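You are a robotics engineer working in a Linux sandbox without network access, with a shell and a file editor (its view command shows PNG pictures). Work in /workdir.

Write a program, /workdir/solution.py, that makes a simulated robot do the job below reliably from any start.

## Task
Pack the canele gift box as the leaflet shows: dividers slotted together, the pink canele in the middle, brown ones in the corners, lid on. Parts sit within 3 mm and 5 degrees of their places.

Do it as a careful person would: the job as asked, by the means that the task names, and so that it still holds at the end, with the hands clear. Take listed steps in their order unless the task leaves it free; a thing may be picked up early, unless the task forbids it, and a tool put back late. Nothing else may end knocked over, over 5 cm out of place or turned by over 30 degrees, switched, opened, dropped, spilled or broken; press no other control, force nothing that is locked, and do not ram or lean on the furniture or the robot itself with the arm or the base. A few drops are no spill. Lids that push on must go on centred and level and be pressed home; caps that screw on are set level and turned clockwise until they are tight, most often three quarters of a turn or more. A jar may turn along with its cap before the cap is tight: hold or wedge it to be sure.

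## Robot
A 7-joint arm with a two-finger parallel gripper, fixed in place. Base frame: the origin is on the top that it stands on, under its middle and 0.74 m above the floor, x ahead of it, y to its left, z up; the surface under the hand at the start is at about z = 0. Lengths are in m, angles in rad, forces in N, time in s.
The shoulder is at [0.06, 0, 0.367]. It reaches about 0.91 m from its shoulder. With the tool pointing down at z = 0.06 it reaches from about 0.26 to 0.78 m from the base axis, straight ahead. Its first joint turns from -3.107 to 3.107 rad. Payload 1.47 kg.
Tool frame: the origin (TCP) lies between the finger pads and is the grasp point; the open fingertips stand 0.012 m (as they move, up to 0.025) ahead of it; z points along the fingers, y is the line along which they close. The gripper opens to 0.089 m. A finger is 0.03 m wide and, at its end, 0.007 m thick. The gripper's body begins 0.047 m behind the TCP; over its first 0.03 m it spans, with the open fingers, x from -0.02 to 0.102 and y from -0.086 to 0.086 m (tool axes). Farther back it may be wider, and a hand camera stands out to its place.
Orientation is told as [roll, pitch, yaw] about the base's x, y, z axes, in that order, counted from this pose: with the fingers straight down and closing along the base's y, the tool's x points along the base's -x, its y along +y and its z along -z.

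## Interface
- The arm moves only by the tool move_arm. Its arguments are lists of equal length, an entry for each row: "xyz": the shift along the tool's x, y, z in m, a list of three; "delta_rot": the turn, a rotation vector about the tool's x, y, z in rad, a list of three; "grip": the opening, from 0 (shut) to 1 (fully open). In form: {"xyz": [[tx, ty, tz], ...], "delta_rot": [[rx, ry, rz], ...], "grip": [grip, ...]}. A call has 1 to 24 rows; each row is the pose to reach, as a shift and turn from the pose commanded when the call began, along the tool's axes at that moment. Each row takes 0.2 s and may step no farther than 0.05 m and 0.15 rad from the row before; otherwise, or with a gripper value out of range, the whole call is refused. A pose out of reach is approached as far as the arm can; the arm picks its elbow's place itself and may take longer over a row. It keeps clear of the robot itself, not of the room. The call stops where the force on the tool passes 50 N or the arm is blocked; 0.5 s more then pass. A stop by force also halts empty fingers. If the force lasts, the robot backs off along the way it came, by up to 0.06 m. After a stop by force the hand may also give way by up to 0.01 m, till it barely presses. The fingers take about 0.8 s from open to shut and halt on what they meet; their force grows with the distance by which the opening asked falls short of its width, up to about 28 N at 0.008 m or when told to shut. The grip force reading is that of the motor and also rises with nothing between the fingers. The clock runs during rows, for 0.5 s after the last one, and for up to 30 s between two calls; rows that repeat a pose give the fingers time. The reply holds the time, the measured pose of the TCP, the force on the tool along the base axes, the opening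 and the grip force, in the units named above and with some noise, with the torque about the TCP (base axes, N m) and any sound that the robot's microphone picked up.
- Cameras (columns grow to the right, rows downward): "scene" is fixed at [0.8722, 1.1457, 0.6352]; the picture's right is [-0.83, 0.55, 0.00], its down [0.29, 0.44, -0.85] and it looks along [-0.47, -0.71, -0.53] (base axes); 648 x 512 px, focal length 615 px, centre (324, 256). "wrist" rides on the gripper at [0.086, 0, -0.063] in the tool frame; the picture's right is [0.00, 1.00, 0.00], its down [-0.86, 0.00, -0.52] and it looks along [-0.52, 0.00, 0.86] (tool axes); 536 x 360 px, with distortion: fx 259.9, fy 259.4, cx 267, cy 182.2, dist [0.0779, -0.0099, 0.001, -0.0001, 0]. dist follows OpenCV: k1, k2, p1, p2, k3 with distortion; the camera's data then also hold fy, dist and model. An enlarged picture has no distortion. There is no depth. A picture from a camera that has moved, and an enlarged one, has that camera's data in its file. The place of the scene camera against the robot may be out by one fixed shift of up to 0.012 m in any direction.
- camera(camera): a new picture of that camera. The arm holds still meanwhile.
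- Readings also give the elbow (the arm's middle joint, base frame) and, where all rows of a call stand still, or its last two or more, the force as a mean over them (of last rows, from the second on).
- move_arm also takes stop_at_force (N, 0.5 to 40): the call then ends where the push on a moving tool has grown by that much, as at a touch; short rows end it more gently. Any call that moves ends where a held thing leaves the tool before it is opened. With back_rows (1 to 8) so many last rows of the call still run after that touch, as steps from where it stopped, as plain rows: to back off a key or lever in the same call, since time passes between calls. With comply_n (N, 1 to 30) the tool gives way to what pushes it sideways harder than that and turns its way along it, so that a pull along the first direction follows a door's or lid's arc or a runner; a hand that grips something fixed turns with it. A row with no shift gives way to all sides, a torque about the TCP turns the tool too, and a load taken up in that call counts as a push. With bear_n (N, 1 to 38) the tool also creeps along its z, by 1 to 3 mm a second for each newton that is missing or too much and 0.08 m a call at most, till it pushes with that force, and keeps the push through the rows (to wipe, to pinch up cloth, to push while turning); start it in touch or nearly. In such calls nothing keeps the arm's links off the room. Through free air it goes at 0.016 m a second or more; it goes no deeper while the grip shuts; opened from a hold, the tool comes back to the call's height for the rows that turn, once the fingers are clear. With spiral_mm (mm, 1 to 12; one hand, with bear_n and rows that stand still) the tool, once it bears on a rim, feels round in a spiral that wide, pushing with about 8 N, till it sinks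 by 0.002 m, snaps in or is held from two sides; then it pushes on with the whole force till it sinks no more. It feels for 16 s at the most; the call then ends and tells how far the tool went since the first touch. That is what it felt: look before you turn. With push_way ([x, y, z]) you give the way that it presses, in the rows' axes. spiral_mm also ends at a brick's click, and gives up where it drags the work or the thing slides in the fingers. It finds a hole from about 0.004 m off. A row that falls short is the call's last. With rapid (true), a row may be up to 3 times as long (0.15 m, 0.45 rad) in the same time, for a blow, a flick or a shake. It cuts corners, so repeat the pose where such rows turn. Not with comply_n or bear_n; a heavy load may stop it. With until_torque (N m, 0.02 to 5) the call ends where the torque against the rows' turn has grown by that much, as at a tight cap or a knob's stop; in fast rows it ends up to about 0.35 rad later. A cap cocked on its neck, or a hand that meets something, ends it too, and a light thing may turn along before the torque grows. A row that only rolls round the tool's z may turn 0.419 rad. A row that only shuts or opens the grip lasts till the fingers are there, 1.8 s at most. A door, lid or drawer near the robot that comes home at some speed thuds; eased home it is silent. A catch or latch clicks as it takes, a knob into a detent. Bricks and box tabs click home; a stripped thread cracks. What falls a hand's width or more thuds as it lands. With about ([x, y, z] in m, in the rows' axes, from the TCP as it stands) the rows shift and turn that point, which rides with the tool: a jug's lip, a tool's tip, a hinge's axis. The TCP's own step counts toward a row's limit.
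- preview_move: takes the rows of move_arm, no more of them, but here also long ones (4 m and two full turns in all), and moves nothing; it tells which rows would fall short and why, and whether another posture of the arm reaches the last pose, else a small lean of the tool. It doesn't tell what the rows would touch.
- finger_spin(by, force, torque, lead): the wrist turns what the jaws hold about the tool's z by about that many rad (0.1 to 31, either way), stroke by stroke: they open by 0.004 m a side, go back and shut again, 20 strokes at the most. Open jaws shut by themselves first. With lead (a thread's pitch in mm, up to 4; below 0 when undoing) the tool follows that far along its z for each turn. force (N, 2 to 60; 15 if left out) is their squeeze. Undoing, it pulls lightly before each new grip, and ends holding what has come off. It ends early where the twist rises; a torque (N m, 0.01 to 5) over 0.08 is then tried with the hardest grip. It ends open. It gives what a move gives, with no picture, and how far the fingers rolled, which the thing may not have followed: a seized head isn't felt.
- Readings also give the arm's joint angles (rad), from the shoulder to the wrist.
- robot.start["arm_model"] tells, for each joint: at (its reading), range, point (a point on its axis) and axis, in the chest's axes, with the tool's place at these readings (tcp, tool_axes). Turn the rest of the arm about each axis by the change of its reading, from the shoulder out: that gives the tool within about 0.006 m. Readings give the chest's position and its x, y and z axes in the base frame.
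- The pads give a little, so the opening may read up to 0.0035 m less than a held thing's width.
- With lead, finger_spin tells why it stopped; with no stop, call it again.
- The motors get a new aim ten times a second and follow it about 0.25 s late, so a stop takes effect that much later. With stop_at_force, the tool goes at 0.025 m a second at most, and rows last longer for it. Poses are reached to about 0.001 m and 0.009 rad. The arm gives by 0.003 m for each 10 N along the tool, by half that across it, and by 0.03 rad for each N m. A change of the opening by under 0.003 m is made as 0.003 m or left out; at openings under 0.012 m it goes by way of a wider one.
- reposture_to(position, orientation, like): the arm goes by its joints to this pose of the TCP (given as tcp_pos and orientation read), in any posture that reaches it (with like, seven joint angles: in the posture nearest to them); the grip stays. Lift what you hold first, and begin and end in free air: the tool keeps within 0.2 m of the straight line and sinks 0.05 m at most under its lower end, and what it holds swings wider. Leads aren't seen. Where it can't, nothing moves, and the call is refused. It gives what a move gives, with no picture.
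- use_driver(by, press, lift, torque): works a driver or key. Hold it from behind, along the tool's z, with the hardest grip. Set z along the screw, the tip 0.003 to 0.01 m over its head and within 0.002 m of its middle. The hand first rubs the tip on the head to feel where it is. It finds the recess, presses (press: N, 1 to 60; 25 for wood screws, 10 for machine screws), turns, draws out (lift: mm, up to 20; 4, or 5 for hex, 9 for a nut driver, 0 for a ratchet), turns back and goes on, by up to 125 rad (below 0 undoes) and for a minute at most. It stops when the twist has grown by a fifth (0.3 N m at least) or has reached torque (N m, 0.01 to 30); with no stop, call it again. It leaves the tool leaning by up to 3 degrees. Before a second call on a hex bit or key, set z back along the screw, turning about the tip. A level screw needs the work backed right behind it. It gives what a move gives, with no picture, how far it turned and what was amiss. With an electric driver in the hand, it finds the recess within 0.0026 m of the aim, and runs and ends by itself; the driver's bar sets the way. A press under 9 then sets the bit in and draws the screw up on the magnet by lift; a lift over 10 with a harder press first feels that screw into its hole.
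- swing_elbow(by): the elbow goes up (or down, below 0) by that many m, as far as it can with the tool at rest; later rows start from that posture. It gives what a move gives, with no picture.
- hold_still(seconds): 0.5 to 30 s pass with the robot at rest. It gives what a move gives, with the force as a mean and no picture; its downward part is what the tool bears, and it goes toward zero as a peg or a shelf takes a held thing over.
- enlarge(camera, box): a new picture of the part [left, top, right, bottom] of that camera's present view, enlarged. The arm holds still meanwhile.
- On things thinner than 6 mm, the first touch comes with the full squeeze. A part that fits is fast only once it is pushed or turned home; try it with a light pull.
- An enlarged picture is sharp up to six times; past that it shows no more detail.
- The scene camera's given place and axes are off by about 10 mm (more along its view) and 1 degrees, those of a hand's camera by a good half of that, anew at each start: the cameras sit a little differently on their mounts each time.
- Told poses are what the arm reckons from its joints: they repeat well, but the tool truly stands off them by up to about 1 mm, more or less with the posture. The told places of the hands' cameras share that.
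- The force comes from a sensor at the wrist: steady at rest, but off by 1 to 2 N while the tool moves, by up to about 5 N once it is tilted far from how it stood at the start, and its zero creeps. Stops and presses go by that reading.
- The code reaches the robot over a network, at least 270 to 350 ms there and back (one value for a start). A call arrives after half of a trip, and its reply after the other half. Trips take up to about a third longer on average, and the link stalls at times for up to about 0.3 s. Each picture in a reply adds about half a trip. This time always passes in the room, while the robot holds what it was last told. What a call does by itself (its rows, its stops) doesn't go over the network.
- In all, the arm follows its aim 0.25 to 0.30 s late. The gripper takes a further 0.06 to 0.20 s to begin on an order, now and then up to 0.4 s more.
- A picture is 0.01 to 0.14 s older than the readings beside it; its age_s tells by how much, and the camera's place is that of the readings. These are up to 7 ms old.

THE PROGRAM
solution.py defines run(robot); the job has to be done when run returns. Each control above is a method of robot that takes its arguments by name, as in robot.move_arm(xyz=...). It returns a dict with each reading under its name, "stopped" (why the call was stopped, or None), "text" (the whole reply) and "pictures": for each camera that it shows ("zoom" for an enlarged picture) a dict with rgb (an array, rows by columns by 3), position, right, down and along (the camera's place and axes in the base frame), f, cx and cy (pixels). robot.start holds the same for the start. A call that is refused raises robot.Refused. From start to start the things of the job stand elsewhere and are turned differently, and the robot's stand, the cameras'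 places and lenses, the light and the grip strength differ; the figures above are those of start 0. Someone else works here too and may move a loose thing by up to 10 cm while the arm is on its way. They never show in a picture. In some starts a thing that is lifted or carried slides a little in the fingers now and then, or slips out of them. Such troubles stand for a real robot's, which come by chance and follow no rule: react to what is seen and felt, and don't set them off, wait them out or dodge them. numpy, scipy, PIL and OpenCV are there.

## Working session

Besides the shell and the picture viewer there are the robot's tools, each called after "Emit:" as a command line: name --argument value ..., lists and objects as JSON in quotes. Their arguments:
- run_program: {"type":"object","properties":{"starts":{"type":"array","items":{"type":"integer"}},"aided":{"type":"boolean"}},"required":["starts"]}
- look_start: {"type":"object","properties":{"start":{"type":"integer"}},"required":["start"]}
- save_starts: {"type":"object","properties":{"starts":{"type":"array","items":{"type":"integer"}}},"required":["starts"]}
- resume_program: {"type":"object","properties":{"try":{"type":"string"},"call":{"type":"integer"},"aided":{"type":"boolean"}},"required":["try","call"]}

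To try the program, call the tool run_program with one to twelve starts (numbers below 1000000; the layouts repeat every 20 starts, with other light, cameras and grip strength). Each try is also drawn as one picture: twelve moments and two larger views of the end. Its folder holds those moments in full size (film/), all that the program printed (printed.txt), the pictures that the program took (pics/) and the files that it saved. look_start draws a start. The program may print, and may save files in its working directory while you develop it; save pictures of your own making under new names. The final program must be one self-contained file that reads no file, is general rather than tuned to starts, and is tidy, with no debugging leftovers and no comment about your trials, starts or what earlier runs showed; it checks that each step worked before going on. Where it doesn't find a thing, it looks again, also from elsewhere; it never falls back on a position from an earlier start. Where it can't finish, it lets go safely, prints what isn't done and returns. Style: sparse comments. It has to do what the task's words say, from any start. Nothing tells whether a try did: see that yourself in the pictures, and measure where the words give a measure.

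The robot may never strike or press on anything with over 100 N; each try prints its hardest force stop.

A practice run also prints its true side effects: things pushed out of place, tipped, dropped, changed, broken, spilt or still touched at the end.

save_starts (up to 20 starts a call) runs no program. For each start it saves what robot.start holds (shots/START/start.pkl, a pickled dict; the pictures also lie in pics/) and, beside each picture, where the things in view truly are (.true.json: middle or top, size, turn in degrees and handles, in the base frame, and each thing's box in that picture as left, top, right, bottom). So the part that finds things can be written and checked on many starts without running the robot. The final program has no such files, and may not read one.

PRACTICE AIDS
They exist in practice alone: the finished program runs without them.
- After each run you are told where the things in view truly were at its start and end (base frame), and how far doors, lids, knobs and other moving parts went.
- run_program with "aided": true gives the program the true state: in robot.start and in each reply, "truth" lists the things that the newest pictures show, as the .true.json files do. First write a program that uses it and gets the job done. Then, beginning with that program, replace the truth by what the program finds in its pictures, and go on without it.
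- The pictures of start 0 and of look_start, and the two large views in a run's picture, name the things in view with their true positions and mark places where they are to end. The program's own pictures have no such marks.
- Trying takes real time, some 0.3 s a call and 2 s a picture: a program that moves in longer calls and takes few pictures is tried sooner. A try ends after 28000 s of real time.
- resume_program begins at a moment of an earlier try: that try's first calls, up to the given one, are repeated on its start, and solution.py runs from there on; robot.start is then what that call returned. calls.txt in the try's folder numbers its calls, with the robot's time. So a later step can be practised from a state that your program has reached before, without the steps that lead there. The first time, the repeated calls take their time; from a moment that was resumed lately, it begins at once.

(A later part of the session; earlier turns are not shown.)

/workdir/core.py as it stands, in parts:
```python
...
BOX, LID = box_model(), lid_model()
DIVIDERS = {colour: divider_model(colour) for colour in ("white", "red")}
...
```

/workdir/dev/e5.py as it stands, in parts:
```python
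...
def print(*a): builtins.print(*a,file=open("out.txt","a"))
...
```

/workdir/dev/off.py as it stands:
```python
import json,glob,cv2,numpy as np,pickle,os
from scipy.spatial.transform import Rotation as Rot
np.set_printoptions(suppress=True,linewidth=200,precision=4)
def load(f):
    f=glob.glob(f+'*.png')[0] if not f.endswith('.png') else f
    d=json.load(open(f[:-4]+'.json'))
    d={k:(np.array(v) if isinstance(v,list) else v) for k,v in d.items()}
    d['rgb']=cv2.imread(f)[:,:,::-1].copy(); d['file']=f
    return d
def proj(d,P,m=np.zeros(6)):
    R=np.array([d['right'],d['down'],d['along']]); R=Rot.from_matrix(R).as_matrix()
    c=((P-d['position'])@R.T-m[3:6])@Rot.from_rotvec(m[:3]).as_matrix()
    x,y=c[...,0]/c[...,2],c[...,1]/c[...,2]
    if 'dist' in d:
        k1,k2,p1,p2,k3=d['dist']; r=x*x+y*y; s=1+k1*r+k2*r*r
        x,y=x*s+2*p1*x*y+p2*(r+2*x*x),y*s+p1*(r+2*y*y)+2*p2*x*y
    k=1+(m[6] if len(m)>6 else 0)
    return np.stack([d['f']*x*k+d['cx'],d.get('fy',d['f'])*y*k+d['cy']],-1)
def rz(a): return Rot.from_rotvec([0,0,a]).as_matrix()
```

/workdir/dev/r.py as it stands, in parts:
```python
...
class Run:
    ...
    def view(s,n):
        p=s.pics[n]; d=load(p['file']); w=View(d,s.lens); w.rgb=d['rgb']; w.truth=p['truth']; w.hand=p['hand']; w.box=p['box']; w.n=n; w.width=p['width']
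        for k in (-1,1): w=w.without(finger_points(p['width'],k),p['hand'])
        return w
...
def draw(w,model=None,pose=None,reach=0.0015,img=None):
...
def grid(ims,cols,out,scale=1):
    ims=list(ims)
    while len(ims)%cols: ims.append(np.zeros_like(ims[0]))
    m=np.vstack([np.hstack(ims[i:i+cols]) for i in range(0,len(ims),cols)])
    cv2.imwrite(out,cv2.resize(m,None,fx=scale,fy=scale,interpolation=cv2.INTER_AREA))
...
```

```bash
cd /workdir && cat src/c_task.py
```

```text
# ---------------------------------------------------------------- the job

# Places in the box, whose x points away from the leaflet
DIVIDER_PLACES = [("white", upright(x * CELL / 2, 0, BOX_FLOOR, QUARTER)) for x in (-1, 1)] \
    + [("red", upright(0, y * CELL / 2, BOX_FLOOR)) for y in (-1, 1)]
CANELE_PLACES = [(colour, upright(x * CELL, y * CELL, BOX_FLOOR)) for colour, cells in (
    ("pink", [(0, 0)]), ("green", [(0, 1), (1, 0), (-1, 0), (0, -1)]),
    ("brown", [(1, 1), (-1, 1), (1, -1), (-1, -1)])) for x, y in cells]

DIVIDER_GRASP = frame((0.004, 0, 0.037)) @ FINGERS_DOWN
CANELE_GRASP = 0.0505  # the fingertips stay above the dividers when the canele is set down
CANELE_OPENING = 0.043
PINCH = {"pink": 0.0291, "green": 0.0297, "brown": 0.0297}
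TRIES = 3


class Packer:
    def __init__(self, robot):
        self.robot = robot
        self.arm = Arm(robot)
        self.lens = Lens()
        self.wrist = robot.start["pictures"]["wrist"]
        self.camera_in_hand = between(self.arm.pose, View(self.wrist, self.lens).told)
        self.box = self.leaflet = self.taken_at = None
        self.last_seen = {}
        self.caneles = []

    # ------------------------------------------------------------ looking

    def look(self, points=None):
        """A wrist picture, enlarged to these points."""
        size = np.array(self.wrist["rgb"].shape[1::-1], float)
        corner, extent = np.zeros(2), size
        if points is not None:
            local = apply(np.linalg.inv(self.arm.pose @ self.camera_in_hand @ self.lens.mount), points)
            pixels = self.wrist["f"] * local[:, :2] / local[:, 2:] + (self.wrist["cx"], self.wrist["cy"])
            pixels = np.clip(pixels, 0, size)
            extent = size * np.clip(1.08 * (np.ptp(pixels, axis=0) / size).max(), 0.2, 1)
            corner = np.clip((pixels.min(0) + pixels.max(0) - extent) / 2, 0, size - extent)
        box = [int(round(v)) for v in np.r_[corner, corner + extent]]
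        view = View(self.robot.enlarge(camera="wrist", box=box)["pictures"]["zoom"], self.lens)
        for side in (-1, 1):
            view = view.without(finger_points(self.arm.width, side), self.arm.pose)
        return view

    def look_at(self, pose, half, high):
        return self.look(apply(pose, corners((-half, half), (-half, half), (0, high))))

    @property
    def outward(self):
        return yaw_of(self.box)

    def overview(self, spot, distance=0.34):
        spot = np.array([spot[0], spot[1], 0.0])
        excess = np.linalg.norm((spot - SHOULDER)[:2]) - 0.62
        facing = self.outward if excess < 0 else bearing(spot)
        self.arm.rise(0.1)
        self.arm.move(vantage(spot, distance, facing, 0.26 + np.clip(2 * excess, 0, 0.5)), opening=FULL_OPENING)
        self.arm.unwind()
        return self.look()

    def behind_leaflet(self, pose):
        if self.leaflet is None:
            return False
        x, y = between(self.leaflet, pose)[:2, 3]
        return x < 0.012 and abs(y) < LEAFLET_HALF + 0.02

    def in_box(self, pose):
        return abs(between(self.box, pose)[:2, 3]).max() < BOX_OUTER

    def search(self, kind, spotted):
        """Looks where things of this kind were last seen, then all along the table."""
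        spots = [apply(self.box, (x, y, 0)) for x in (0, 0.12) for y in (0.22, -0.22, 0.42, -0.42, 0)]
        spots = [spot for spot in spots if np.linalg.norm((spot - SHOULDER)[:2]) < 0.9]
        if kind in self.last_seen:
            near = self.last_seen[kind]
            spots = [near] + sorted(spots, key=lambda spot: np.linalg.norm(spot - near))
        for spot in spots:
            found = [pose for pose in spotted(self.overview(spot), spot) if not self.behind_leaflet(pose)]
            if found:
                self.last_seen[kind] = found[0][:3, 3]
                return found
        raise Trouble(f"no {kind} is to be seen")

    def clearance(self, hand, opening, caneles=(), blocks=()):
        """How near the arm comes to the table, the leaflet, caneles and blocks (pose, half width, top)."""
        points, thickness = arm_points(hand, opening)
        return (self.distance(points, caneles, blocks) - thickness).min()

    def distance(self, points, caneles=(), blocks=()):
        z = points[:, 2]
        gaps = [z]
        if self.leaflet is not None:
            x, y, _ = apply(np.linalg.inv(self.leaflet), points).T
            gaps.append(np.max([x * np.cos(LEAFLET_LEAN) + z * np.sin(LEAFLET_LEAN),
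                                abs(y) - LEAFLET_HALF, z - LEAFLET_HIGH], 0))
        for pose in caneles:
            gaps.append(np.maximum(np.linalg.norm(points[:, :2] - pose[:2, 3], axis=1) - 0.019, z - 0.048))
        for pose, half, top in blocks:
            gaps.append(np.maximum(abs(apply(np.linalg.inv(pose), points)[:, :2]).max(1) - half, z - top))
        return np.min(gaps, 0)

    # ------------------------------------------------------------ the box

    def spot_box(self, view, centre, span):
        fits = recognise(view, BOX, centre, span, ROUGH, (-0.02, -0.01, 0, 0.01, 0.02), 1.5 * MM, 2)
        return fits[0].pose if fits and fits[0].match > 0.8 and fits[0].count > 30 else None

    def find_box(self):
        scene = self.robot.start["pictures"]["scene"]
        middle = bearing(np.array(scene["position"]) - np.array(scene["along"]) * scene["position"][2] / scene["along"][2])
        self.arm.rise(0.36)
        for radius in (0.52, 0.62):
            for facing in middle + np.array([0, -0.45, 0.45, -0.9, 0.9]):
                spot = SHOULDER * (1, 1, 0) + radius * heading(facing)
                self.arm.settle_posture(vantage(spot, 0.45, facing, 0.26))
                box = self.spot_box(self.look(), spot, 0.3)
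                if box is not None:
                    self.box = upright(*box[:2, 3], 0, facing + wrap(yaw_of(box) - facing, QUARTER))
                    return
        raise Trouble("the box is not to be seen")

    def take_box_pose(self, pose, outward=None):
        outward = self.outward if outward is None else outward
        self.box = upright(*pose[:2, 3], 0, outward + wrap(yaw_of(pose) - outward, QUARTER))

    def get_bearings(self):
        """Finds the box and the leaflet, and calibrates the camera on the box from several sides."""
        self.lens.mount = np.eye(4)
        self.find_box()
        for facing in self.outward + np.array([0, -1, 1]) * QUARTER:
            self.arm.move(vantage(self.box[:3, 3], 0.42, facing, 0.1))
            wide = self.look()
            self.leaflet = find_leaflet(wide, self.box)
            if self.leaflet is not None:
                self.take_box_pose(self.box, yaw_of(self.leaflet))
                break
        views, poses = [], []
        for turn, ahead, aside, height in ((-1, 0.03, -0.03, 0.17), (0, 0.04, 0.06, 0.2), (1, 0.03, 0.03, 0.17),
                                           (0, 0.025, 0.035, 0.11), (0, 0.025, -0.035, 0.11)):
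            side = self.box @ upright(0, 0, 0, turn * QUARTER)
            self.arm.move(hand_at(apply(side, (ahead, aside, height)), yaw_of(side)))
            views.append(self.look_at(self.box, 0.115, BOX_RIM))
            poses.append(self.spot_box(views[-1], self.box[:2, 3], 0.04))
            if poses[-1] is None:
                raise Trouble("the box is no longer where it was")
        box, match = calibrate(views, poses)
        if match < 0.7:
            raise Trouble("the pictures of the box do not agree")
        self.take_box_pose(box)
        steps = np.linspace(-0.05, 0.05, 11)
        pixels = views[1].project(corners(steps, steps, [BOX_FLOOR]), self.box)[0]
        self.lens.tint = np.array([np.nanmedian(views[1].sample(views[1].chroma[..., k], pixels)) for k in (0, 1)])
        wide.classify()
        self.leaflet = find_leaflet(wide, self.box) if self.leaflet is not None else None
        for kind, model in (("divider", DIVIDERS["red"]), ("canele", CANELES["green"])):
            for pose in scan(wide, model, self.box[:2, 3], 0.35, STAND_TOP, 1):
                self.last_seen[kind] = pose[:3, 3]
        if "divider" in self.last_seen:
            self.last_seen["lid"] = self.box[:3, 3] + 1.8 * (self.last_seen["divider"] - self.box[:3, 3])

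    def track_box(self, view):
        """Updates the box's pose from this picture; tells whether it showed the box."""
        found = fit([view], BOX, self.box, STANDING, (0.004, 0.002, 0.0015), 0.7 * MM)
        if found.match < 0.55 or found.doubt[:2].max() > 0.5 * MM:
            fits = recognise(view, BOX, self.box[:2, 3], 0.14, STANDING, tolerance=0.7 * MM, most=5)
            if not fits or fits[0].match < 0.65 or fits[0].count < 20 or fits[0].doubt[:2].max() > 0.5 * MM:
                return False
            found = fits[0]
        self.take_box_pose(found.pose)
        return True

    def inspect(self):
        """A picture of the box from straight above."""
        self.arm.rise(0.1)
        for distance, half in ((0.28, 0.11), (0.4, 0.25), (0.28, 0.11), (0.34, 0.25)):
            self.arm.move(vantage(self.box[:3, 3], distance, self.outward, 0.35), opening=FULL_OPENING)
            self.arm.unwind()
            before = self.box
            view = self.look_at(self.box, half, CANELE_HIGH)
            if self.track_box(view) and apart(before, self.box) < 0.015 and half < 0.2:
                return view
        raise Trouble("the box is not to be seen")

    def line_up(self, hover):
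        """Goes to hover(), a pose over the box, until a picture from there confirms the box's place."""
        for _ in range(4):
            self.arm.move(hover(), 0.03, eased=True)
            before = self.box
            view = self.look()
            if not self.track_box(view):
                self.arm.move(hand_at(apply(self.box, (0.06, 0, 0.22)), self.outward), 0.03, eased=True)
                if not self.track_box(self.look()):
                    break
            elif apart(before, self.box) < 0.01:
                return view
        raise Trouble("the box is not to be seen")

    # ------------------------------------------------------------ dividers

    def handy(self, pose):
        """The divider's pose, with the end that suits the wrist as its x."""
        return min((pose, pose @ upright(0, 0, 0, np.pi)),
                   key=lambda p: abs(wrap(yaw_of(p) - (self.outward + wrap(bearing(p[:3, 3]) - self.outward) / 2))))

    def fetch_divider(self, colour):
        """Takes a divider of this colour and returns its pose in the hand."""
        model = DIVIDERS[colour]

        def spotted(view, spot):
            poses = [pose for pose in scan(view, model, spot, 0.2, STAND_TOP) if not self.in_box(pose)]
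            fits = [fit([view], model, pose, STANDING, (0.004, 0.002), MM) for pose in poses]
            return [pose for pose, found in zip(poses, fits) if found.match > 0.35]

        pose = self.handy(self.search("divider", spotted)[0])
        for _ in range(3):
            self.arm.move(pose @ frame((0.012, 0, 0.045)) @ DIVIDER_GRASP, opening=0.018)
            view = self.look(apply(pose, corners((-0.09, 0.095), (-0.02, 0.02), (0, DIVIDER_HIGH))))
            poses = scan(view, model, pose[:2, 3], 0.012, STAND_TOP, 1)
            if not poses:
                raise Trouble(f"the {colour} divider is no longer there")
            found = fit([view], model, self.handy(poses[0]), STANDING, (0.005, 0.003, 0.0015))
            aside, pose = abs(between(pose, found.pose)[1, 3]), found.pose
            if aside < 0.003 and found.match > 0.6 and found.doubt[0] < MM:
                break
        else:
            raise Trouble(f"the {colour} divider is not clearly seen")
        self.arm.move(pose @ frame((0, 0, 0.02)) @ DIVIDER_GRASP)
        if self.arm.move(pose @ DIVIDER_GRASP, 0.004, touch=5):
            raise Trouble("the fingers met something beside the divider")
        self.arm.grip(0)
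        if not 0.0015 < self.arm.width < 0.006:
            raise Trouble("the fingers missed the divider")
        self.taken_at = self.arm.aim
        held = between(self.arm.pose, pose)
        self.arm.rise(0.09, 0.012)
        return held

    def divider_in_hand(self, colour, held):
        pose = self.arm.pose @ held
        view = self.look(apply(pose, corners((0.02, 0.09), (-0.01, 0.01), (0, DIVIDER_HIGH))))
        found = fit([view], DIVIDERS[colour], pose, (0.005, 0.002, 0, 0, 0, 0.02), (0.005, 0.003, 0.0015))
        if found.match < 0.5:
            raise Trouble("the divider is not in the fingers as it was")
        return between(self.arm.pose, found.pose)

    def insert_divider(self, colour, place, held):
        def home():
            return self.handy(self.box @ place) @ np.linalg.inv(held)

        for _ in range(3):
            self.line_up(lambda: raised(home() @ frame((0.02, 0, 0)), 0.06))
            held = self.divider_in_hand(colour, held)
            goal = home()
            self.arm.move(raised(goal, 0.033), 0.02)
            for x, y in ((0, 0), (1, 0), (-1, 0), (0, 1), (0, -1), (2, 0), (-2, 0)):
                aim = goal @ frame((x * 1.2 * MM, y * 1.2 * MM, 0))
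                self.arm.move(raised(aim, self.arm.aim[2, 3] - goal[2, 3] + 0.002))
                self.arm.move(raised(aim, -0.003), 0.002, touch=5)
                if self.arm.height < goal[2, 3] + 0.002:
                    self.arm.grip(0.013)
                    return
            self.arm.rise(0.1, 0.01)
        raise Trouble("the divider does not go in")

    def divider_sits(self, view, colour, place):
        found = fit([view], DIVIDERS[colour], self.box @ place, (0.001, 0.003, 0, 0, 0, 0.02), (0.003, 0.0015), MM)
        return found.match > 0.5 and apart(found.pose, self.box @ place) < 0.002

    def pack_divider(self, colour, place):
        self.insert_divider(colour, place, self.fetch_divider(colour))
        if not self.divider_sits(self.inspect(), colour, place):
            raise Trouble("the divider is not in its slots")

    # ------------------------------------------------------------ caneles

    def spot_caneles(self, view, spot, colour):
        seen = [(kind, pose) for kind, model in CANELES.items() for pose in scan(view, model, spot, 0.25, STAND_TOP)]
        self.caneles = [pose for _, pose in seen]
        loose = [pose for kind, pose in seen if kind == colour and not self.in_box(pose)]
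        return sorted(loose, key=lambda pose: apart(pose, self.box))

    def grasp_facing(self, pose):
        """The side for the camera that leaves the fingers most room."""
        others = [other for other in self.caneles if apart(other, pose) > 0.025]

        def merit(turn):
            hand = hand_at(pose[:3, 3] + (0, 0, CANELE_GRASP), self.outward + turn)
            return min(self.clearance(hand, CANELE_OPENING, others), 0.008) - 0.001 * abs(turn)

        return self.outward + max(np.radians(np.arange(-90, 91, 15)), key=merit)

    def canele_in_hand(self, colour, held):
        """The pose between the fingers as the camera sees it, or None."""
        pose = self.arm.pose @ held
        found = fit([self.look_at(pose, 0.028, CANELE_HIGH)], CANELES[colour], pose,
                    (0.003, 0.001, 0.003, 0.01, 0.08, 0), tolerance=0.9 * MM)
        return between(self.arm.pose, found.pose) if found.match > 0.45 else None

    def take_canele(self, colour, pose, facing):
        """Closes on it and returns its pose in the hand, as reckoned and as seen."""
        hand = hand_at(pose[:3, 3] + (0, 0, CANELE_GRASP), facing)
        self.arm.move(raised(hand, 0.016), 0.02, opening=CANELE_OPENING)
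        if self.arm.move(hand, 0.002, touch=3):
            raise Trouble("the fingers met something beside the canele")
        self.arm.grip(PINCH[colour])
        if not self.arm.holding:
            raise Trouble("the fingers missed the canele")
        self.taken_at = self.arm.aim
        held = between(self.arm.pose, upright(*pose[:3, 3], facing))
        held[1, 3] = 0
        return held, self.canele_in_hand(colour, held)

    def fetch_canele(self, colour):
        model = CANELES[colour]
        pose = self.search("canele", lambda view, spot: self.spot_caneles(view, spot, colour))[0]
        facing = self.grasp_facing(pose)
        self.arm.move(hand_at(pose[:3, 3] + (0, 0, 0.085), facing), opening=CANELE_OPENING)
        view = self.look_at(pose, 0.035, CANELE_HIGH)
        poses = scan(view, model, pose[:2, 3], 0.02, STAND_TOP, 1)
        if not poses:
            raise Trouble(f"the {colour} canele is no longer there")
        rough = fit([view], model, poses[0], (0.01, 0.01, 0.008, 0, 0, 0), tolerance=0.9 * MM)
        level = STAND_TOP if rough.pose[2, 3] > STAND_TOP / 2 else 0.0
        found = fit([view], model, upright(*rough.pose[:2, 3], level), (0.005, 0.005, 0, 0, 0, 0), tolerance=0.9 * MM)
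        if found.match < 0.6:
            raise Trouble(f"the {colour} canele does not stand upright")
        grasp = self.take_canele(colour, found.pose, facing)
        self.arm.rise(CANELE_GRASP + 0.06, 0.01)
        return grasp

    def canele_home(self, place, held):
        hand = hand_at((0, 0, 0), self.outward)
        return frame((self.box @ place)[:3, 3] - apply(hand, held[:3, 3])) @ hand

    def set_canele(self, goal):
        if self.arm.move(raised(goal, 0.005), 0.003, touch=3):
            raise Trouble("the canele met something above its cell")
        self.arm.move(raised(goal, -0.3 * MM), 0.7 * MM, touch=2.5)
        self.arm.grip(CANELE_OPENING - 0.002)
        self.arm.rise(0.075, 0.005)

    def canele_in_cell(self, view, colour, place):
        """Where the canele stands in this cell, or None."""
        cell = self.box @ place
        for k in range(4):
            side = cell @ upright(0, 0, 0, k * QUARTER)
            if between(side, view.camera)[0, 3] > CELL / 2:
                view = view.without(corners(CELL / 2 + np.array([-0.002, 0.002]), (-0.04, 0.04), (0, DIVIDER_HIGH)), side)
        found = fit([view], CANELES[colour], cell, (0.005, 0.005, 0, 0, 0, 0), tolerance=MM)
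        return found.pose if found.match > 0.5 else None

    def centre_canele(self, colour, place):
        """Looks at the canele in its cell and moves it to the middle if it stands off."""
        for _ in range(4):
            view = self.line_up(lambda: hand_at((self.box @ place)[:3, 3] + (0, 0, 0.09), self.outward))
            pose = self.canele_in_cell(self.look_at(self.box @ place, 0.028, CANELE_HIGH), colour, place)
            return
            if pose is None:
                break
            if apart(pose, self.box @ place) < 0.002:
                return
            held, _ = self.take_canele(colour, pose, self.outward)
            self.arm.rise(self.arm.height + 0.005, 0.002)
            self.set_canele(self.canele_home(place, held))
        raise Trouble(f"the {colour} canele does not stand in the middle of its cell")

    def pack_canele(self, colour, place):
        held, seen = self.fetch_canele(colour)
        self.line_up(lambda: raised(self.canele_home(place, held), 0.055))
        now = self.canele_in_hand(colour, held)
        if not self.arm.holding:
            raise Trouble("the canele is not in the fingers")
        goal = self.canele_home(place, held)
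        self.arm.move(raised(goal, 0.04), 0.01)
        self.set_canele(goal)
        self.centre_canele(colour, place)

    # ------------------------------------------------------------ the lid

    @staticmethod
    def knob_grasp(lid, facing, tilt):
        """The hand with the lower corner of its pads just over the lid, beside the knob's axis."""
        corner = lid[:3, 3] + (0, 0, LID_TOP + 0.003) - heading(facing) * (0.015 - 0.014 * tilt)
        return hand_at(corner, facing, tilt) @ frame((0.015, 0, -fingertip(0.024)))

    def lid_home(self, held):
        """The hand's pose with the lid on the box, from the side that leaves the arm most room."""
        hands = [self.box @ upright(0, 0, BOX_FLOOR, k * QUARTER) @ np.linalg.inv(held) for k in range(4)]
        return max(hands, key=lambda hand: min(self.clearance(hand, 0.04), 0.04) - 0.02 * abs(wrist_turn(hand)))

    def fetch_lid(self):
        def spotted(view, spot):
            return [found.pose for found in recognise(view, LID, spot, 0.25, STANDING, most=2) if found.match > 0.6]

        lid = self.search("lid", spotted)[0]
        radial = bearing(lid[:3, 3])

        def merit(choice):
            hand = self.knob_grasp(lid, *choice)
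            room = min(self.clearance(pose, 0.04) for pose in (hand, self.lid_home(between(hand, lid))))
            return min(room, 0.04) - 0.02 * abs(choice[0] - radial) - 0.03 * choice[1]

        choices = [(radial + turn, tilt) for turn in (-0.4, -0.2, 0, 0.2, 0.4) for tilt in (0.65, 0.8, 0.9)]
        for facing, tilt in sorted(choices, key=merit, reverse=True):
            if self.arm.reaches(frame(0.012 * heading(radial)) @ self.knob_grasp(lid, facing, tilt)):
                break
        else:
            raise Trouble("the lid is out of reach")
        self.arm.move(self.knob_grasp(lid, facing, tilt) @ frame((0.02, 0, -0.05)), opening=0.06)
        found = fit([self.look()], LID, lid, STANDING, tolerance=0.8 * MM)
        if found.match < 0.55:
            raise Trouble("the lid is no longer there")
        hand = self.knob_grasp(found.pose, facing, tilt)
        self.arm.move(raised(hand, 0.03), opening=0.045)
        if self.arm.move(hand, 0.004, touch=5):
            raise Trouble("the fingers met something beside the knob")
        self.arm.grip(0)
        if not 0.017 < self.arm.width < 0.03:
            raise Trouble("the fingers missed the knob")
        self.taken_at = self.arm.aim
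        held = between(self.arm.pose, found.pose)
        self.arm.move(raised(self.arm.aim, 0.07), 0.015)
        return held

    def lid_in_hand(self, held):
        view = self.look()
        found = fit([view], LID, self.arm.pose @ held, (0.005, 0.005, 0.005, 0.05, 0.05, 0.05), tolerance=0.8 * MM)
        if found.match < 0.45:
            raise Trouble("the lid is not in the fingers as it was")
        return between(self.arm.pose, found.pose), view

    def pack_lid(self):
        view = self.inspect()
        for place in CANELE_PLACES:
            self.canele_in_cell(view, *place)
        held = self.fetch_lid()
        x, y = between(self.box, self.arm.pose @ held)[:2, 3]
        if x < 0:
            self.arm.move(frame(self.box[:3, :3] @ (-x, np.sign(y) * 0.7 * x, 0)) @ self.arm.aim, 0.025, eased=True)
        aside = self.box[:3, :3] @ (0.0, np.sign(y) * 0.2, 0.12)
        self.arm.move(frame(aside) @ self.lid_home(held), 0.025, eased=True)
        held, view = self.lid_in_hand(held)
        self.arm.move(raised(self.lid_home(held), 0.05), 0.025, eased=True)
        held, view = self.lid_in_hand(held)
        goal = self.lid_home(held)
        self.arm.move(raised(goal, 0.042), 0.01)
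        self.arm.move(raised(goal, -0.004), 0.002, touch=8)
        seated = self.arm.height < goal[2, 3] + 0.002
        self.arm.grip(0.045)
        self.arm.move(raised(self.arm.aim, 0.04), 0.015)
        self.arm.move(vantage(self.box[:3, 3], 0.33, self.outward, 0.35), opening=FULL_OPENING)
        fit([self.look_at(self.box, 0.11, 0.07)], LID, raised(self.box, BOX_FLOOR), (0.005, 0.005, 0.005, 0.05, 0.05, 0.05))
        if not seated:
            raise Trouble("the lid is not home")

    # ------------------------------------------------------------ all of it

    def let_go(self):
        """Puts back what is in the fingers and lifts the hand."""
        if self.arm.holding and self.taken_at is not None:
            try:
                self.arm.rise(self.taken_at[2, 3] + 0.06, 0.01)
                self.arm.move(raised(self.taken_at, 0.06), 0.025, eased=True)
                self.arm.move(self.taken_at, 0.002, touch=3)
            except Trouble:
                pass
        self.arm.grip(min(self.arm.width + 0.012, FULL_OPENING))
        self.arm.rise(0.12)

    def persist(self, step, *args):
        for remaining in range(TRIES, 0, -1):
            try:
                return step(*args)
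            except Trouble:
                self.let_go()
                if remaining == 1:
                    raise


def run(robot):
    packer = Packer(robot)
    steps = [("finding the box", packer.get_bearings, ())]
    steps += [(f"a {place[0]} divider", packer.pack_divider, place) for place in DIVIDER_PLACES]
    steps += [(f"a {place[0]} canele", packer.pack_canele, place) for place in CANELE_PLACES]
    steps += [("the lid", packer.pack_lid, ())]
    for number, (_, step, args) in enumerate(steps):
        try:
            packer.persist(step, *args)
        except Trouble as trouble:
            print(f"Stopped, as {trouble}. Not done: {', '.join(name for name, _, _ in steps[number:])}.")
            return
    print("The gift box is packed.")
```

```bash
cd /workdir && cat dev/r.py && cat c.sh && cat mont.py && ls runs dev && nproc && free -g
```

```text
import sys; sys.path.insert(0,'/workdir/dev'); sys.path.insert(0,'/workdir')
from off import *
from core import *
import core
class Run:
    def __init__(s,name):
        s.dir=glob.glob('/workdir/runs/'+name)[0]; s.log=pickle.load(open(s.dir+'/log.pkl','rb'))
        s.lens=Lens()
        if s.log['lens']: s.lens.mount,s.lens.tint=s.log['lens']
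        fs=sorted(glob.glob(s.dir+'/pics/*zoom.png'),key=lambda f:int(os.path.basename(f).split('_')[0]))
        sc=json.load(open(s.dir+'/pics/000_scene.json'))['position'] if os.path.exists(s.dir+'/pics/000_scene.json') else [9,9,9]
        fs=[f for f in fs if np.linalg.norm(np.array(json.load(open(f[:-4]+'.json'))['position'])-sc)>0.01]
        fs=fs[len(fs)-len(s.log['pics']):]
        s.pics={p['n']:dict(p,file=f) for p,f in zip(s.log['pics'],fs)}
    def view(s,n):
        p=s.pics[n]; d=load(p['file']); w=View(d,s.lens); w.rgb=d['rgb']; w.truth=p['truth']; w.hand=p['hand']; w.box=p['box']; w.n=n; w.width=p['width']
        for k in (-1,1): w=w.without(finger_points(p['width'],k),p['hand'])
        return w
    def fits(s,who=None,model=None):
        return [f for f in s.log['fits'] if (who is None or f['who']==who) and (model is None or f['model'].startswith(model))]
def draw(w,model=None,pose=None,reach=0.0015,img=None):
    im=(np.ascontiguousarray(w.rgb[:,:,::-1]) if img is None else img).copy()
    cs,_=cv2.findContours(w.hidden,cv2.RETR_LIST,cv2.CHAIN_APPROX_SIMPLE); cv2.drawContours(im,cs,-1,(255,255,0),1)
    if model is not None:
        for a,b,_,c in model.edges(between(pose,w.camera)[:3,3]):
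            p=w.project(np.array([a,b]),pose)[0]; cv2.line(im,tuple((p[0]*16).astype(int)),tuple((p[1]*16).astype(int)),(255,0,0),1,cv2.LINE_AA,4)
        P,e,n,_=trace(w,model,pose,reach)
        for q in e: cv2.circle(im,tuple((q*16).astype(int)),16,(0,255,0),-1,cv2.LINE_AA,4)
    return im
def gray(m,lo=0,hi=1): return cv2.cvtColor((np.clip((m-lo)/(hi-lo),0,1)*255).astype(np.uint8),cv2.COLOR_GRAY2BGR)
def crop(w,im,pose,half=0.04,size=260,z=0.018):
    c,d=w.project(np.array([[0,0,z]]),pose); r=half*w.focal/d[0]; k=size/(2*r)
    return cv2.warpAffine(im,np.array([[k,0,size/2-k*c[0,0]],[0,k,size/2-k*c[0,1]]]),(size,size),flags=cv2.INTER_CUBIC)
def grid(ims,cols,out,scale=1):
    ims=list(ims)
    while len(ims)%cols: ims.append(np.zeros_like(ims[0]))
    m=np.vstack([np.hstack(ims[i:i+cols]) for i in range(0,len(ims),cols)])
    cv2.imwrite(out,cv2.resize(m,None,fx=scale,fy=scale,interpolation=cv2.INTER_AREA))
def show(T): return np.r_[T[:3,3]*1000,np.degrees(yaw_of(T)),np.degrees(tilt_of(T))].round(1)
def tru(w,name): return [t for t in w.truth if t['name']==name]
TN={"pink":"berry canele","green":"matcha canele","brown":"plain canele"}
#!/bin/sh
awk -v a=$2 -v b=$3 '/^   [0-9]+ /{n=$1} n>=a&&n<=b' /workdir/runs/$1/out.txt | sed 's/("stopped in row \([0-9]*\): the force on the tool changed.*/TOUCH\1/; s/ doubt[0-9.]*//; s/ q3=[-0-9.]*//' | cut -c1-${4:-150}
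import sys,cv2,numpy as np
def mont(files,cols,out,scale=1.0):
    ims=[cv2.imread(f) for f in files]
    h=max(i.shape[0] for i in ims); w=max(i.shape[1] for i in ims)
    ims=[cv2.copyMakeBorder(i,0,h-i.shape[0],0,w-i.shape[1],cv2.BORDER_CONSTANT) for i in ims]
    while len(ims)%cols: ims.append(np.zeros_like(ims[0]))
    m=np.vstack([np.hstack(ims[i:i+cols]) for i in range(0,len(ims),cols)])
    if scale!=1: m=cv2.resize(m,None,fx=scale,fy=scale,interpolation=cv2.INTER_AREA if scale<1 else cv2.INTER_CUBIC)
    cv2.imwrite(out,m)
if __name__=="__main__":
    mont(sys.argv[4:],int(sys.argv[2]),sys.argv[1],float(sys.argv[3]))
dev:
a1.py
a2.py
a3.py
a4.py
a5.py
c1.py
c2.py
data.py
e1.py
e2.py
e3.py
e4.py
e5.py
exp_grip.py
exp_grip2.py
exp_grip3.py
exp_grip4.py
off.py
r.py
t.py
t1.py
t1b.py
t2.py
t3.py
t4.py
t5.py
x1.pkl
xlib.py

runs:
004_start1
006_start1
007_start1
008_start1
009_start1
010_start37
011_start11
011_start119
011_start18
011_start26
011_start4
011_start42
011_start55
011_start68
011_start72
011_start90
012_start1
013_start1
014_start1
015_start1
015_start3
015_start5
015_start7
016_start1
016_start10
016_start3
016_start9
017_start1
018_start20
018_start22
018_start23
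018_start24
018_start28
018_start33
018_start39
018_start46
2
               total        used        free      shared  buff/cache   available
Mem:               3           0           3           0           0           3
Swap:              0           0           0
```

View /workdir/start0/pics/000_scene.png

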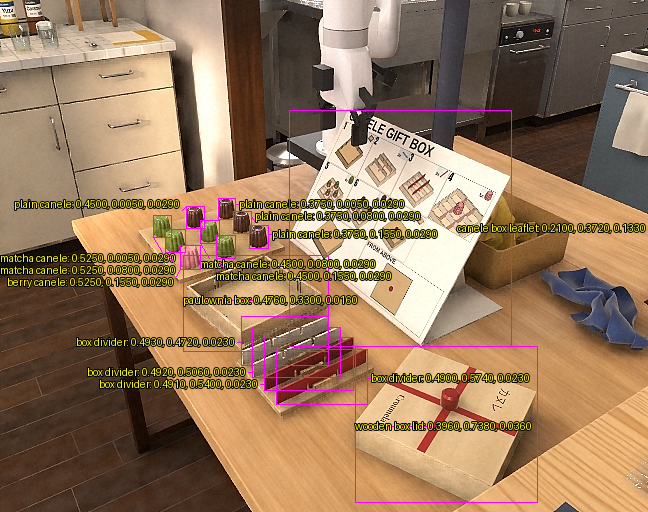

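```bash
cd /workdir && ls runs/018_start28 runs/018_start28/film | head -40; ./c.sh 018_start28 1 110 190
```

```text
runs/018_start28:
calls.txt
film
film.png
log.pkl
out.txt
pics
printed.txt
solution.py

runs/018_start28/film:
00_0s.png
01_23s.png
02_44s.png
03_60s.png
04_77s.png
05_93s.png
06_105s.png
07_128s.png
08_153s.png
09_183s.png
10_218s.png
11_249s.png
   1 move t1 [462.5  -4.4 360.3] F[-0.1, 0.2, -0.3] w88.9/88.8 g0.2  
   2 repo t5 [423.6 333.3 364.9] F[-0.1, 0.0, -0.1] w88.9/-1.0 g0.1  
   4 move t8 [493.1 314.6 336.1] F[-0.2, 0.0, 0.1] w88.9/88.8 g0.0  
   6 move t12 [438.  283.3 170. ] F[-0.2, -0.3, 0.1] w88.9/88.8 g0.2  
   8 move t16 [506.  375.6 200.4] F[0.0, 0.3, 0.2] w88.9/88.8 g0.0  
   10 move t19 [436.3 344.1 169.8] F[-0.2, 0.1, 0.2] w88.9/88.8 g0.1  
   12 move t23 [491.2 350.  110.1] F[-0.2, 0.0, 0.0] w88.9/88.8 g0.1  
   14 move t25 [493.3 279.3 110.5] F[-0.1, -0.1, 0.0] w88.9/88.8 g0.0  
  mount [-4.3 -1.3  6.3] [-1.3 -3.  -0.1] box [462.7 315.6 0.0 y1.2 t0.0] leaflet [304.7 331.6 0.0 y0.5 t0.0] {'divider': array([0.464, 0.574, 0.01 ]), 'canele': array([0.449, 0.08 , 0.01 ])
STEP pack_divider white
   16 move t29 [420.  510.3 245.7] F[-0.2, 0.0, 0.0] w88.9/88.8 g0.0  
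   18 move t33 [480.4 507.3  91.8] F[0.0, 0.2, 0.1] w18.2/18.0 g0.0  
     fit#19 fetch_divider div-white [463.2 507.1 10.0 y-0.7 t0.0] d[-1.  -0.5  0. ] m1.00 n52 err [ 0.2 -0.9  0. ] tyaw 179.0 ttilt 0
   20 move t35 [467.4 506.5  66.5] F[0.0, -0.2, -0.2] w18.2/18.0 g0.0  
   21 move t36 [467.8 507.4  47.4] F[-0.2, 0.0, 0.4] w18.2/18.0 g0.1 touch5 
   22 move t38 [467.6 507.2  46.9] F[0.2, 0.0, 0.2] w2.7/0.0 g21.4  
   23 move t40 [466.1 506.7  89.4] F[-0.1, -0.1, -0.3] w2.7/0.0 g20.9  
   24 move t44 [434.6 339.9 103.2] F[0.2, -0.1, -0.1] w2.7/0.0 g21.4  
     fit#25 track_box box [462.5 316.0 0.0 y1.2 t0.0] d[-0.2  0.4  0. ] m1.00 n47 err [-0.5 -0.  -0. ] tyaw 91.0 ttilt 0
     fit#26 divider_in_hand div-white [436.8 335.3 66.3 y92.1 t0.3] d[-0.1 -1.9  0. ] m0.89 n17 err [ 1.8 -0.7 -0.7] tyaw -89.0 ttilt 0
   27 move t46 [433.2 319.7  76.1] F[0.1, 0.1, 0.2] w2.7/0.0 g21.1  
   28 move t47 [432.4 320.   78.2] F[0.0, 0.0, -0.4] w2.7/0.0 g20.8  
   29 move t50 [432.7 320.4  65.4] F[0.3, 0.4, 1.2] w2.7/0.0 g21.1 touch5 TOUCH10
   30 move t51 [433.5 320.7  67.3] F[0.0, 0.2, -0.3] w2.7/0.0 g21.2  
   31 move t52 [433.5 321.1  65.8] F[-0.2, 0.2, 0.4] w2.7/0.0 g21.0 touch5 TOUCH3
   32 move t54 [433.1 318.8  68.2] F[0.0, 0.0, -0.1] w2.7/0.0 g21.2  
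   33 move t55 [432.5 319.5  65.4] F[0.2, 0.0, 0.6] w2.7/0.0 g20.9 touch5 TOUCH4
   34 move t56 [434.  319.6  67.5] F[-0.2, 0.0, 0.0] w2.7/0.0 g21.0  
   35 move t58 [434.  320.4  64.7] F[0.1, 0.1, -0.1] w2.7/0.0 g21.1 touch5 TOUCH4
   36 move t59 [432.2 319.5  67.1] F[0.0, -0.2, 0.0] w2.7/0.0 g21.3  
   37 move t60 [432.1 319.5  64.8] F[-0.1, -0.1, 0.0] w2.7/0.0 g21.7 touch5 TOUCH4
   38 move t61 [432.9 322.8  67. ] F[0.1, -0.5, 0.8] w2.7/0.0 g20.3  
   39 move t63 [433.7 322.4  65.9] F[-0.1, 0.2, -0.1] w2.7/0.0 g20.5 touch5 TOUCH3
   40 move t64 [432.8 318.   68.3] F[0.1, 0.0, -0.3] w2.7/0.0 g20.7  
   41 move t66 [433.1 317.7  66.6] F[0.4, -0.2, 0.4] w2.7/0.0 g20.8 touch5 TOUCH4
   42 move t67 [432.  317.3 100.1] F[-0.1, 0.1, 0.0] w2.7/0.0 g20.5  
   43 move t68 [432.9 339.7 103. ] F[0.1, -0.2, 0.0] w2.7/0.0 g21.1  
     fit#44 track_box box [461.6 317.5 0.0 y1.4 t0.0] d[-0.9  1.5  0. ] m1.00 n47 err [-0.4 -0.5 -0. ] tyaw 92.0 ttilt 0
     fit#45 divider_in_hand div-white [435.3 334.8 66.1 y91.4 t0.1] d[-0.4 -0.4  0. ] m0.79 n15 err [ 2.3 -0.2 -0.9] tyaw -90.0 ttilt 1
   46 move t70 [431.3 321.3  76.3] F[-0.1, -0.3, -0.2] w2.7/0.0 g21.0  
   47 move t72 [431.5 321.3  77.9] F[0.0, 0.2, -0.2] w2.7/0.0 g20.9  
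   48 move t74 [432.  322.1  63.7] F[0.1, 0.2, 0.1] w2.7/0.0 g20.8 touch5 TOUCH11
   49 move t76 [431.4 323.4  65.4] F[0.2, -0.2, -0.1] w2.7/0.0 g20.9  
   50 move t77 [432.3 323.9  62.6] F[0.3, -0.3, 0.3] w2.7/0.0 g20.8 touch5 TOUCH4
   51 move t78 [431.6 320.2  64. ] F[0.2, 0.0, -0.1] w2.7/0.0 g21.2  
   52 move t80 [431.6 320.2  62.3] F[0.5, -0.2, 0.8] w2.7/0.0 g20.7 touch5 TOUCH4
   53 move t81 [432.6 322.1  64.5] F[0.0, 0.0, -0.4] w2.7/0.0 g21.0  
   54 move t82 [433.  322.1  62.3] F[0.2, -0.1, 0.7] w2.7/0.0 g21.1 touch5 TOUCH4
   55 move t84 [430.1 321.2  64.1] F[0.3, 0.4, -0.1] w2.7/0.0 g21.0  
   56 move t85 [430.  322.   60.9] F[0.1, 0.2, 0.1] w3.0/0.0 g21.1 touch5 TOUCH5
   57 move t86 [431.3 323.6  63.1] F[0.0, 0.2, 0.1] w2.7/0.0 g20.7  
   58 move t88 [431.3 323.7  61.6] F[-0.1, 0.3, 1.4] w2.7/0.0 g20.7 touch5 TOUCH3
   59 move t89 [431.8 319.   63.5] F[0.1, -0.2, 0.0] w2.7/0.0 g21.6  
   60 move t90 [431.8 319.4  61.5] F[0.0, -0.2, 0.6] w2.7/0.0 g20.9 touch5 TOUCH3
   61 move t92 [431.3 318.8 100.1] F[0.5, -0.1, 0.0] w2.7/0.0 g20.4  
   62 move t93 [431.7 340.8 102.2] F[0.3, -0.1, -0.1] w2.7/0.0 g21.0  
     fit#63 track_box box [461.0 315.9 0.0 y1.5 t0.0] d[-0.7 -1.6  0. ] m0.98 n45 err [-0.  -0.1 -0. ] tyaw 92.0 ttilt 0
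     fit#64 divider_in_hand div-white [434.7 337.1 65.3 y91.3 t0.2] d[ 1.1 -0.5  0. ] m0.80 n16 err [ 2.7 -0.9 -1.7] tyaw -90.0 ttilt 3
   65 move t95 [430.7 319.   75.9] F[0.2, 0.1, -0.1] w2.7/0.0 g21.1  
   66 move t96 [430.6 319.   78.6] F[0.3, 0.1, 0.1] w2.7/0.0 g21.6  
   67 move t100 [430.2 319.8  59.9] F[0.1, 0.2, 0.2] w2.7/0.0 g20.6 touch5 TOUCH12
   68 move t101 [430.7 319.6  62.2] F[0.1, 0.1, -0.2] w2.7/0.0 g21.1  
   69 move t102 [430.4 320.4  60.2] F[0.0, -0.1, 0.3] w2.7/0.0 g20.4 touch5 TOUCH4
   70 move t103 [431.2 317.1  62.4] F[0.4, -0.1, 0.0] w2.7/0.0 g21.0  
   71 move t105 [430.9 318.4  59.6] F[0.1, 0.6, 1.2] w2.7/0.0 g21.1 touch5 TOUCH4
   72 move t106 [432.  317.9  61.8] F[0.1, 0.0, 0.0] w2.7/0.0 g21.6  
   73 move t108 [432.  318.6  59.5] F[0.1, 0.2, 0.4] w2.7/0.0 g21.3 touch5 TOUCH4
   74 move t109 [429.3 318.8  61.7] F[0.5, 0.2, -0.1] w2.7/0.0 g20.8  
   75 move t110 [429.2 318.9  57.6] F[-1.2, 0.1, 1.2] w2.7/0.0 g20.8 touch5 TOUCH5
   76 move t112 [430.6 321.5  59.5] F[-0.1, 0.0, -0.1] w2.7/0.0 g20.8  
   77 move t113 [431.2 321.5  58.5] F[0.1, 0.0, 0.0] w2.7/0.0 g21.0 touch5 TOUCH3
   78 move t114 [430.4 316.1  60.7] F[-0.2, 0.2, 0.0] w2.7/0.0 g20.6  
   79 move t116 [430.2 317.2  58.5] F[0.3, 0.0, -0.2] w2.7/0.0 g21.1 touch5 TOUCH4
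   80 move t118 [429.9 315.9  99.4] F[0.0, 0.0, 0.2] w2.7/0.0 g20.5  
TROUBLE pack_divider the divider does not go in call 80
   81 move t119 [430.2 315.9 106.6] F[0.0, -0.1, 0.1] w2.7/0.0 g21.1  
   82 move t123 [467.5 507.  106.7] F[0.2, -0.2, -0.2] w2.7/0.0 g21.5  
   83 move t128 [467.7 506.7  67.5] F[0.0, 0.1, 0.3] w2.7/0.0 g20.6 touch3 
   84 move t131 [467.6 507.4  51.1] F[0.0, 0.1, 0.9] w2.7/0.0 g21.2 touch3 TOUCH10
   85 move t132 [467.6 507.3  51. ] F[0.2, -0.2, 0.2] w14.8/14.7 g0.0  
   86 move t134 [466.8 506.7 120.3] F[0.3, -0.2, 0.1] w14.8/14.7 g0.1  
STEP pack_divider white
   87 move t136 [433.1 466.4 252.4] F[-0.1, -0.1, -0.1] w88.5/88.8 g0.0  
   89 move t139 [479.3 507.5  92.7] F[0.2, 0.0, 0.3] w17.9/18.0 g0.1  
     fit#90 fetch_divider div-white [462.3 507.0 10.0 y-0.9 t0.0] d[-2.  -0.6  0. ] m1.00 n52 err [ 0.3 -1.   0. ] tyaw 179.0 ttilt 0
   91 move t141 [466.4 507.3  67.1] F[0.0, 0.0, -0.2] w17.9/18.0 g0.1  
   92 move t143 [466.2 506.8  46.7] F[-0.1, 0.1, -0.3] w17.9/18.0 g0.0 touch5 
   93 move t144 [465.7 506.8  46.9] F[0.1, 0.2, 0.2] w2.7/0.0 g21.2  
   94 move t146 [465.8 507.1  89.7] F[-0.1, -0.1, 0.2] w2.7/0.0 g21.4  
   95 move t151 [433.6 338.2 103. ] F[0.3, -0.1, 0.1] w2.7/0.0 g20.5  
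     fit#96 track_box box [460.0 312.9 0.0 y2.0 t0.0] d[-1.1 -2.9  0. ] m1.00 n47 err [ 0.  -0.1 -0. ] tyaw 92.0 ttilt 0
     fit#97 divider_in_hand div-white [434.2 334.7 66.1 y91.3 t0.1] d[-0.  -0.7  0. ] m1.00 n20 err [ 0.2 -0.3  0.1] tyaw -89.0 ttilt 0
   98 move t153 [432.6 315.3  75.9] F[0.1, 0.1, 0.0] w2.7/0.0 g20.8  
   99 move t154 [432.8 315.4  79.2] F[0.2, 0.1, 0.0] w2.7/0.0 g21.4  
   100 move t159 [431.8 315.7  42.7] F[0.3, 0.2, 0.8] w2.7/0.0 g21.5 touch5 TOUCH20
   101 move t160 [431.8 315.5  42.6] F[0.1, 0.0, 0.2] w12.9/13.0 g0.0  
   102 move t162 [431.7 315.4  99.7] F[0.0, 0.1, 0.0] w12.9/13.0 g0.1  
   103 move t166 [400.9 310.6 191.6] F[-0.2, 0.0, -0.2] w88.9/88.8 g0.1  
     fit#104 track_box box [459.2 312.7 0.0 y2.2 t0.0] d[-0.8 -0.2  0. ] m1.00 n52 err [ 0.2 -1.3 -0. ] tyaw 92.0 ttilt 0
     fit#104 divider_sits div-white [432.1 311.6 6.0 y92.2 t0.0] d[-0.1 -0.4  0. ] m0.96 n50 err [ 0.1 -0.4 -0. ] tyaw -88.0 ttilt 0
STEP pack_divider white
   105 move t168 [431.8 467.4 253.2] F[0.2, -0.2, -0.3] w88.9/88.8 g0.0  
   107 move t172 [478.1 472.5  91.9] F[0.1, 0.0, -0.2] w17.9/18.0 g0.0  
     fit#108 fetch_divider div-white [462.6 472.6 10.0 y-0.9 t0.0] d[-1.7 -0.5  0. ] m1.00 n52 err [ 0.6 -0.4 -0. ] tyaw 179.0 ttilt 0
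   109 move t173 [466.1 472.8  67.1] F[-0.2, -0.2, 0.0] w17.9/18.0 g0.0  
   110 move t175 [466.5 472.5  47. ] F[0.0, 0.0, 0.0] w17.9/18.0 g0.1 touch5 
```

```bash
cd /workdir && cat > dev/d1.py <<'E'
from r import *
R=Run('018_start28')
ims=[]
for n in (25,26,96,97):
    w=R.view(n)
    f=[f for f in R.log['fits'] if f['n']==[n]][0]
    ims.append(cv2.resize(draw(w,BOX if f['model']=='box' else DIVIDERS['white'],f['pose']),(804,540)))
    print(w.rgb.shape)
grid(ims,2,'/workdir/m1.png')
E
cd dev && python d1.py
```

```text
(357, 536, 3)
(357, 536, 3)
(357, 536, 3)
(357, 536, 3)
```

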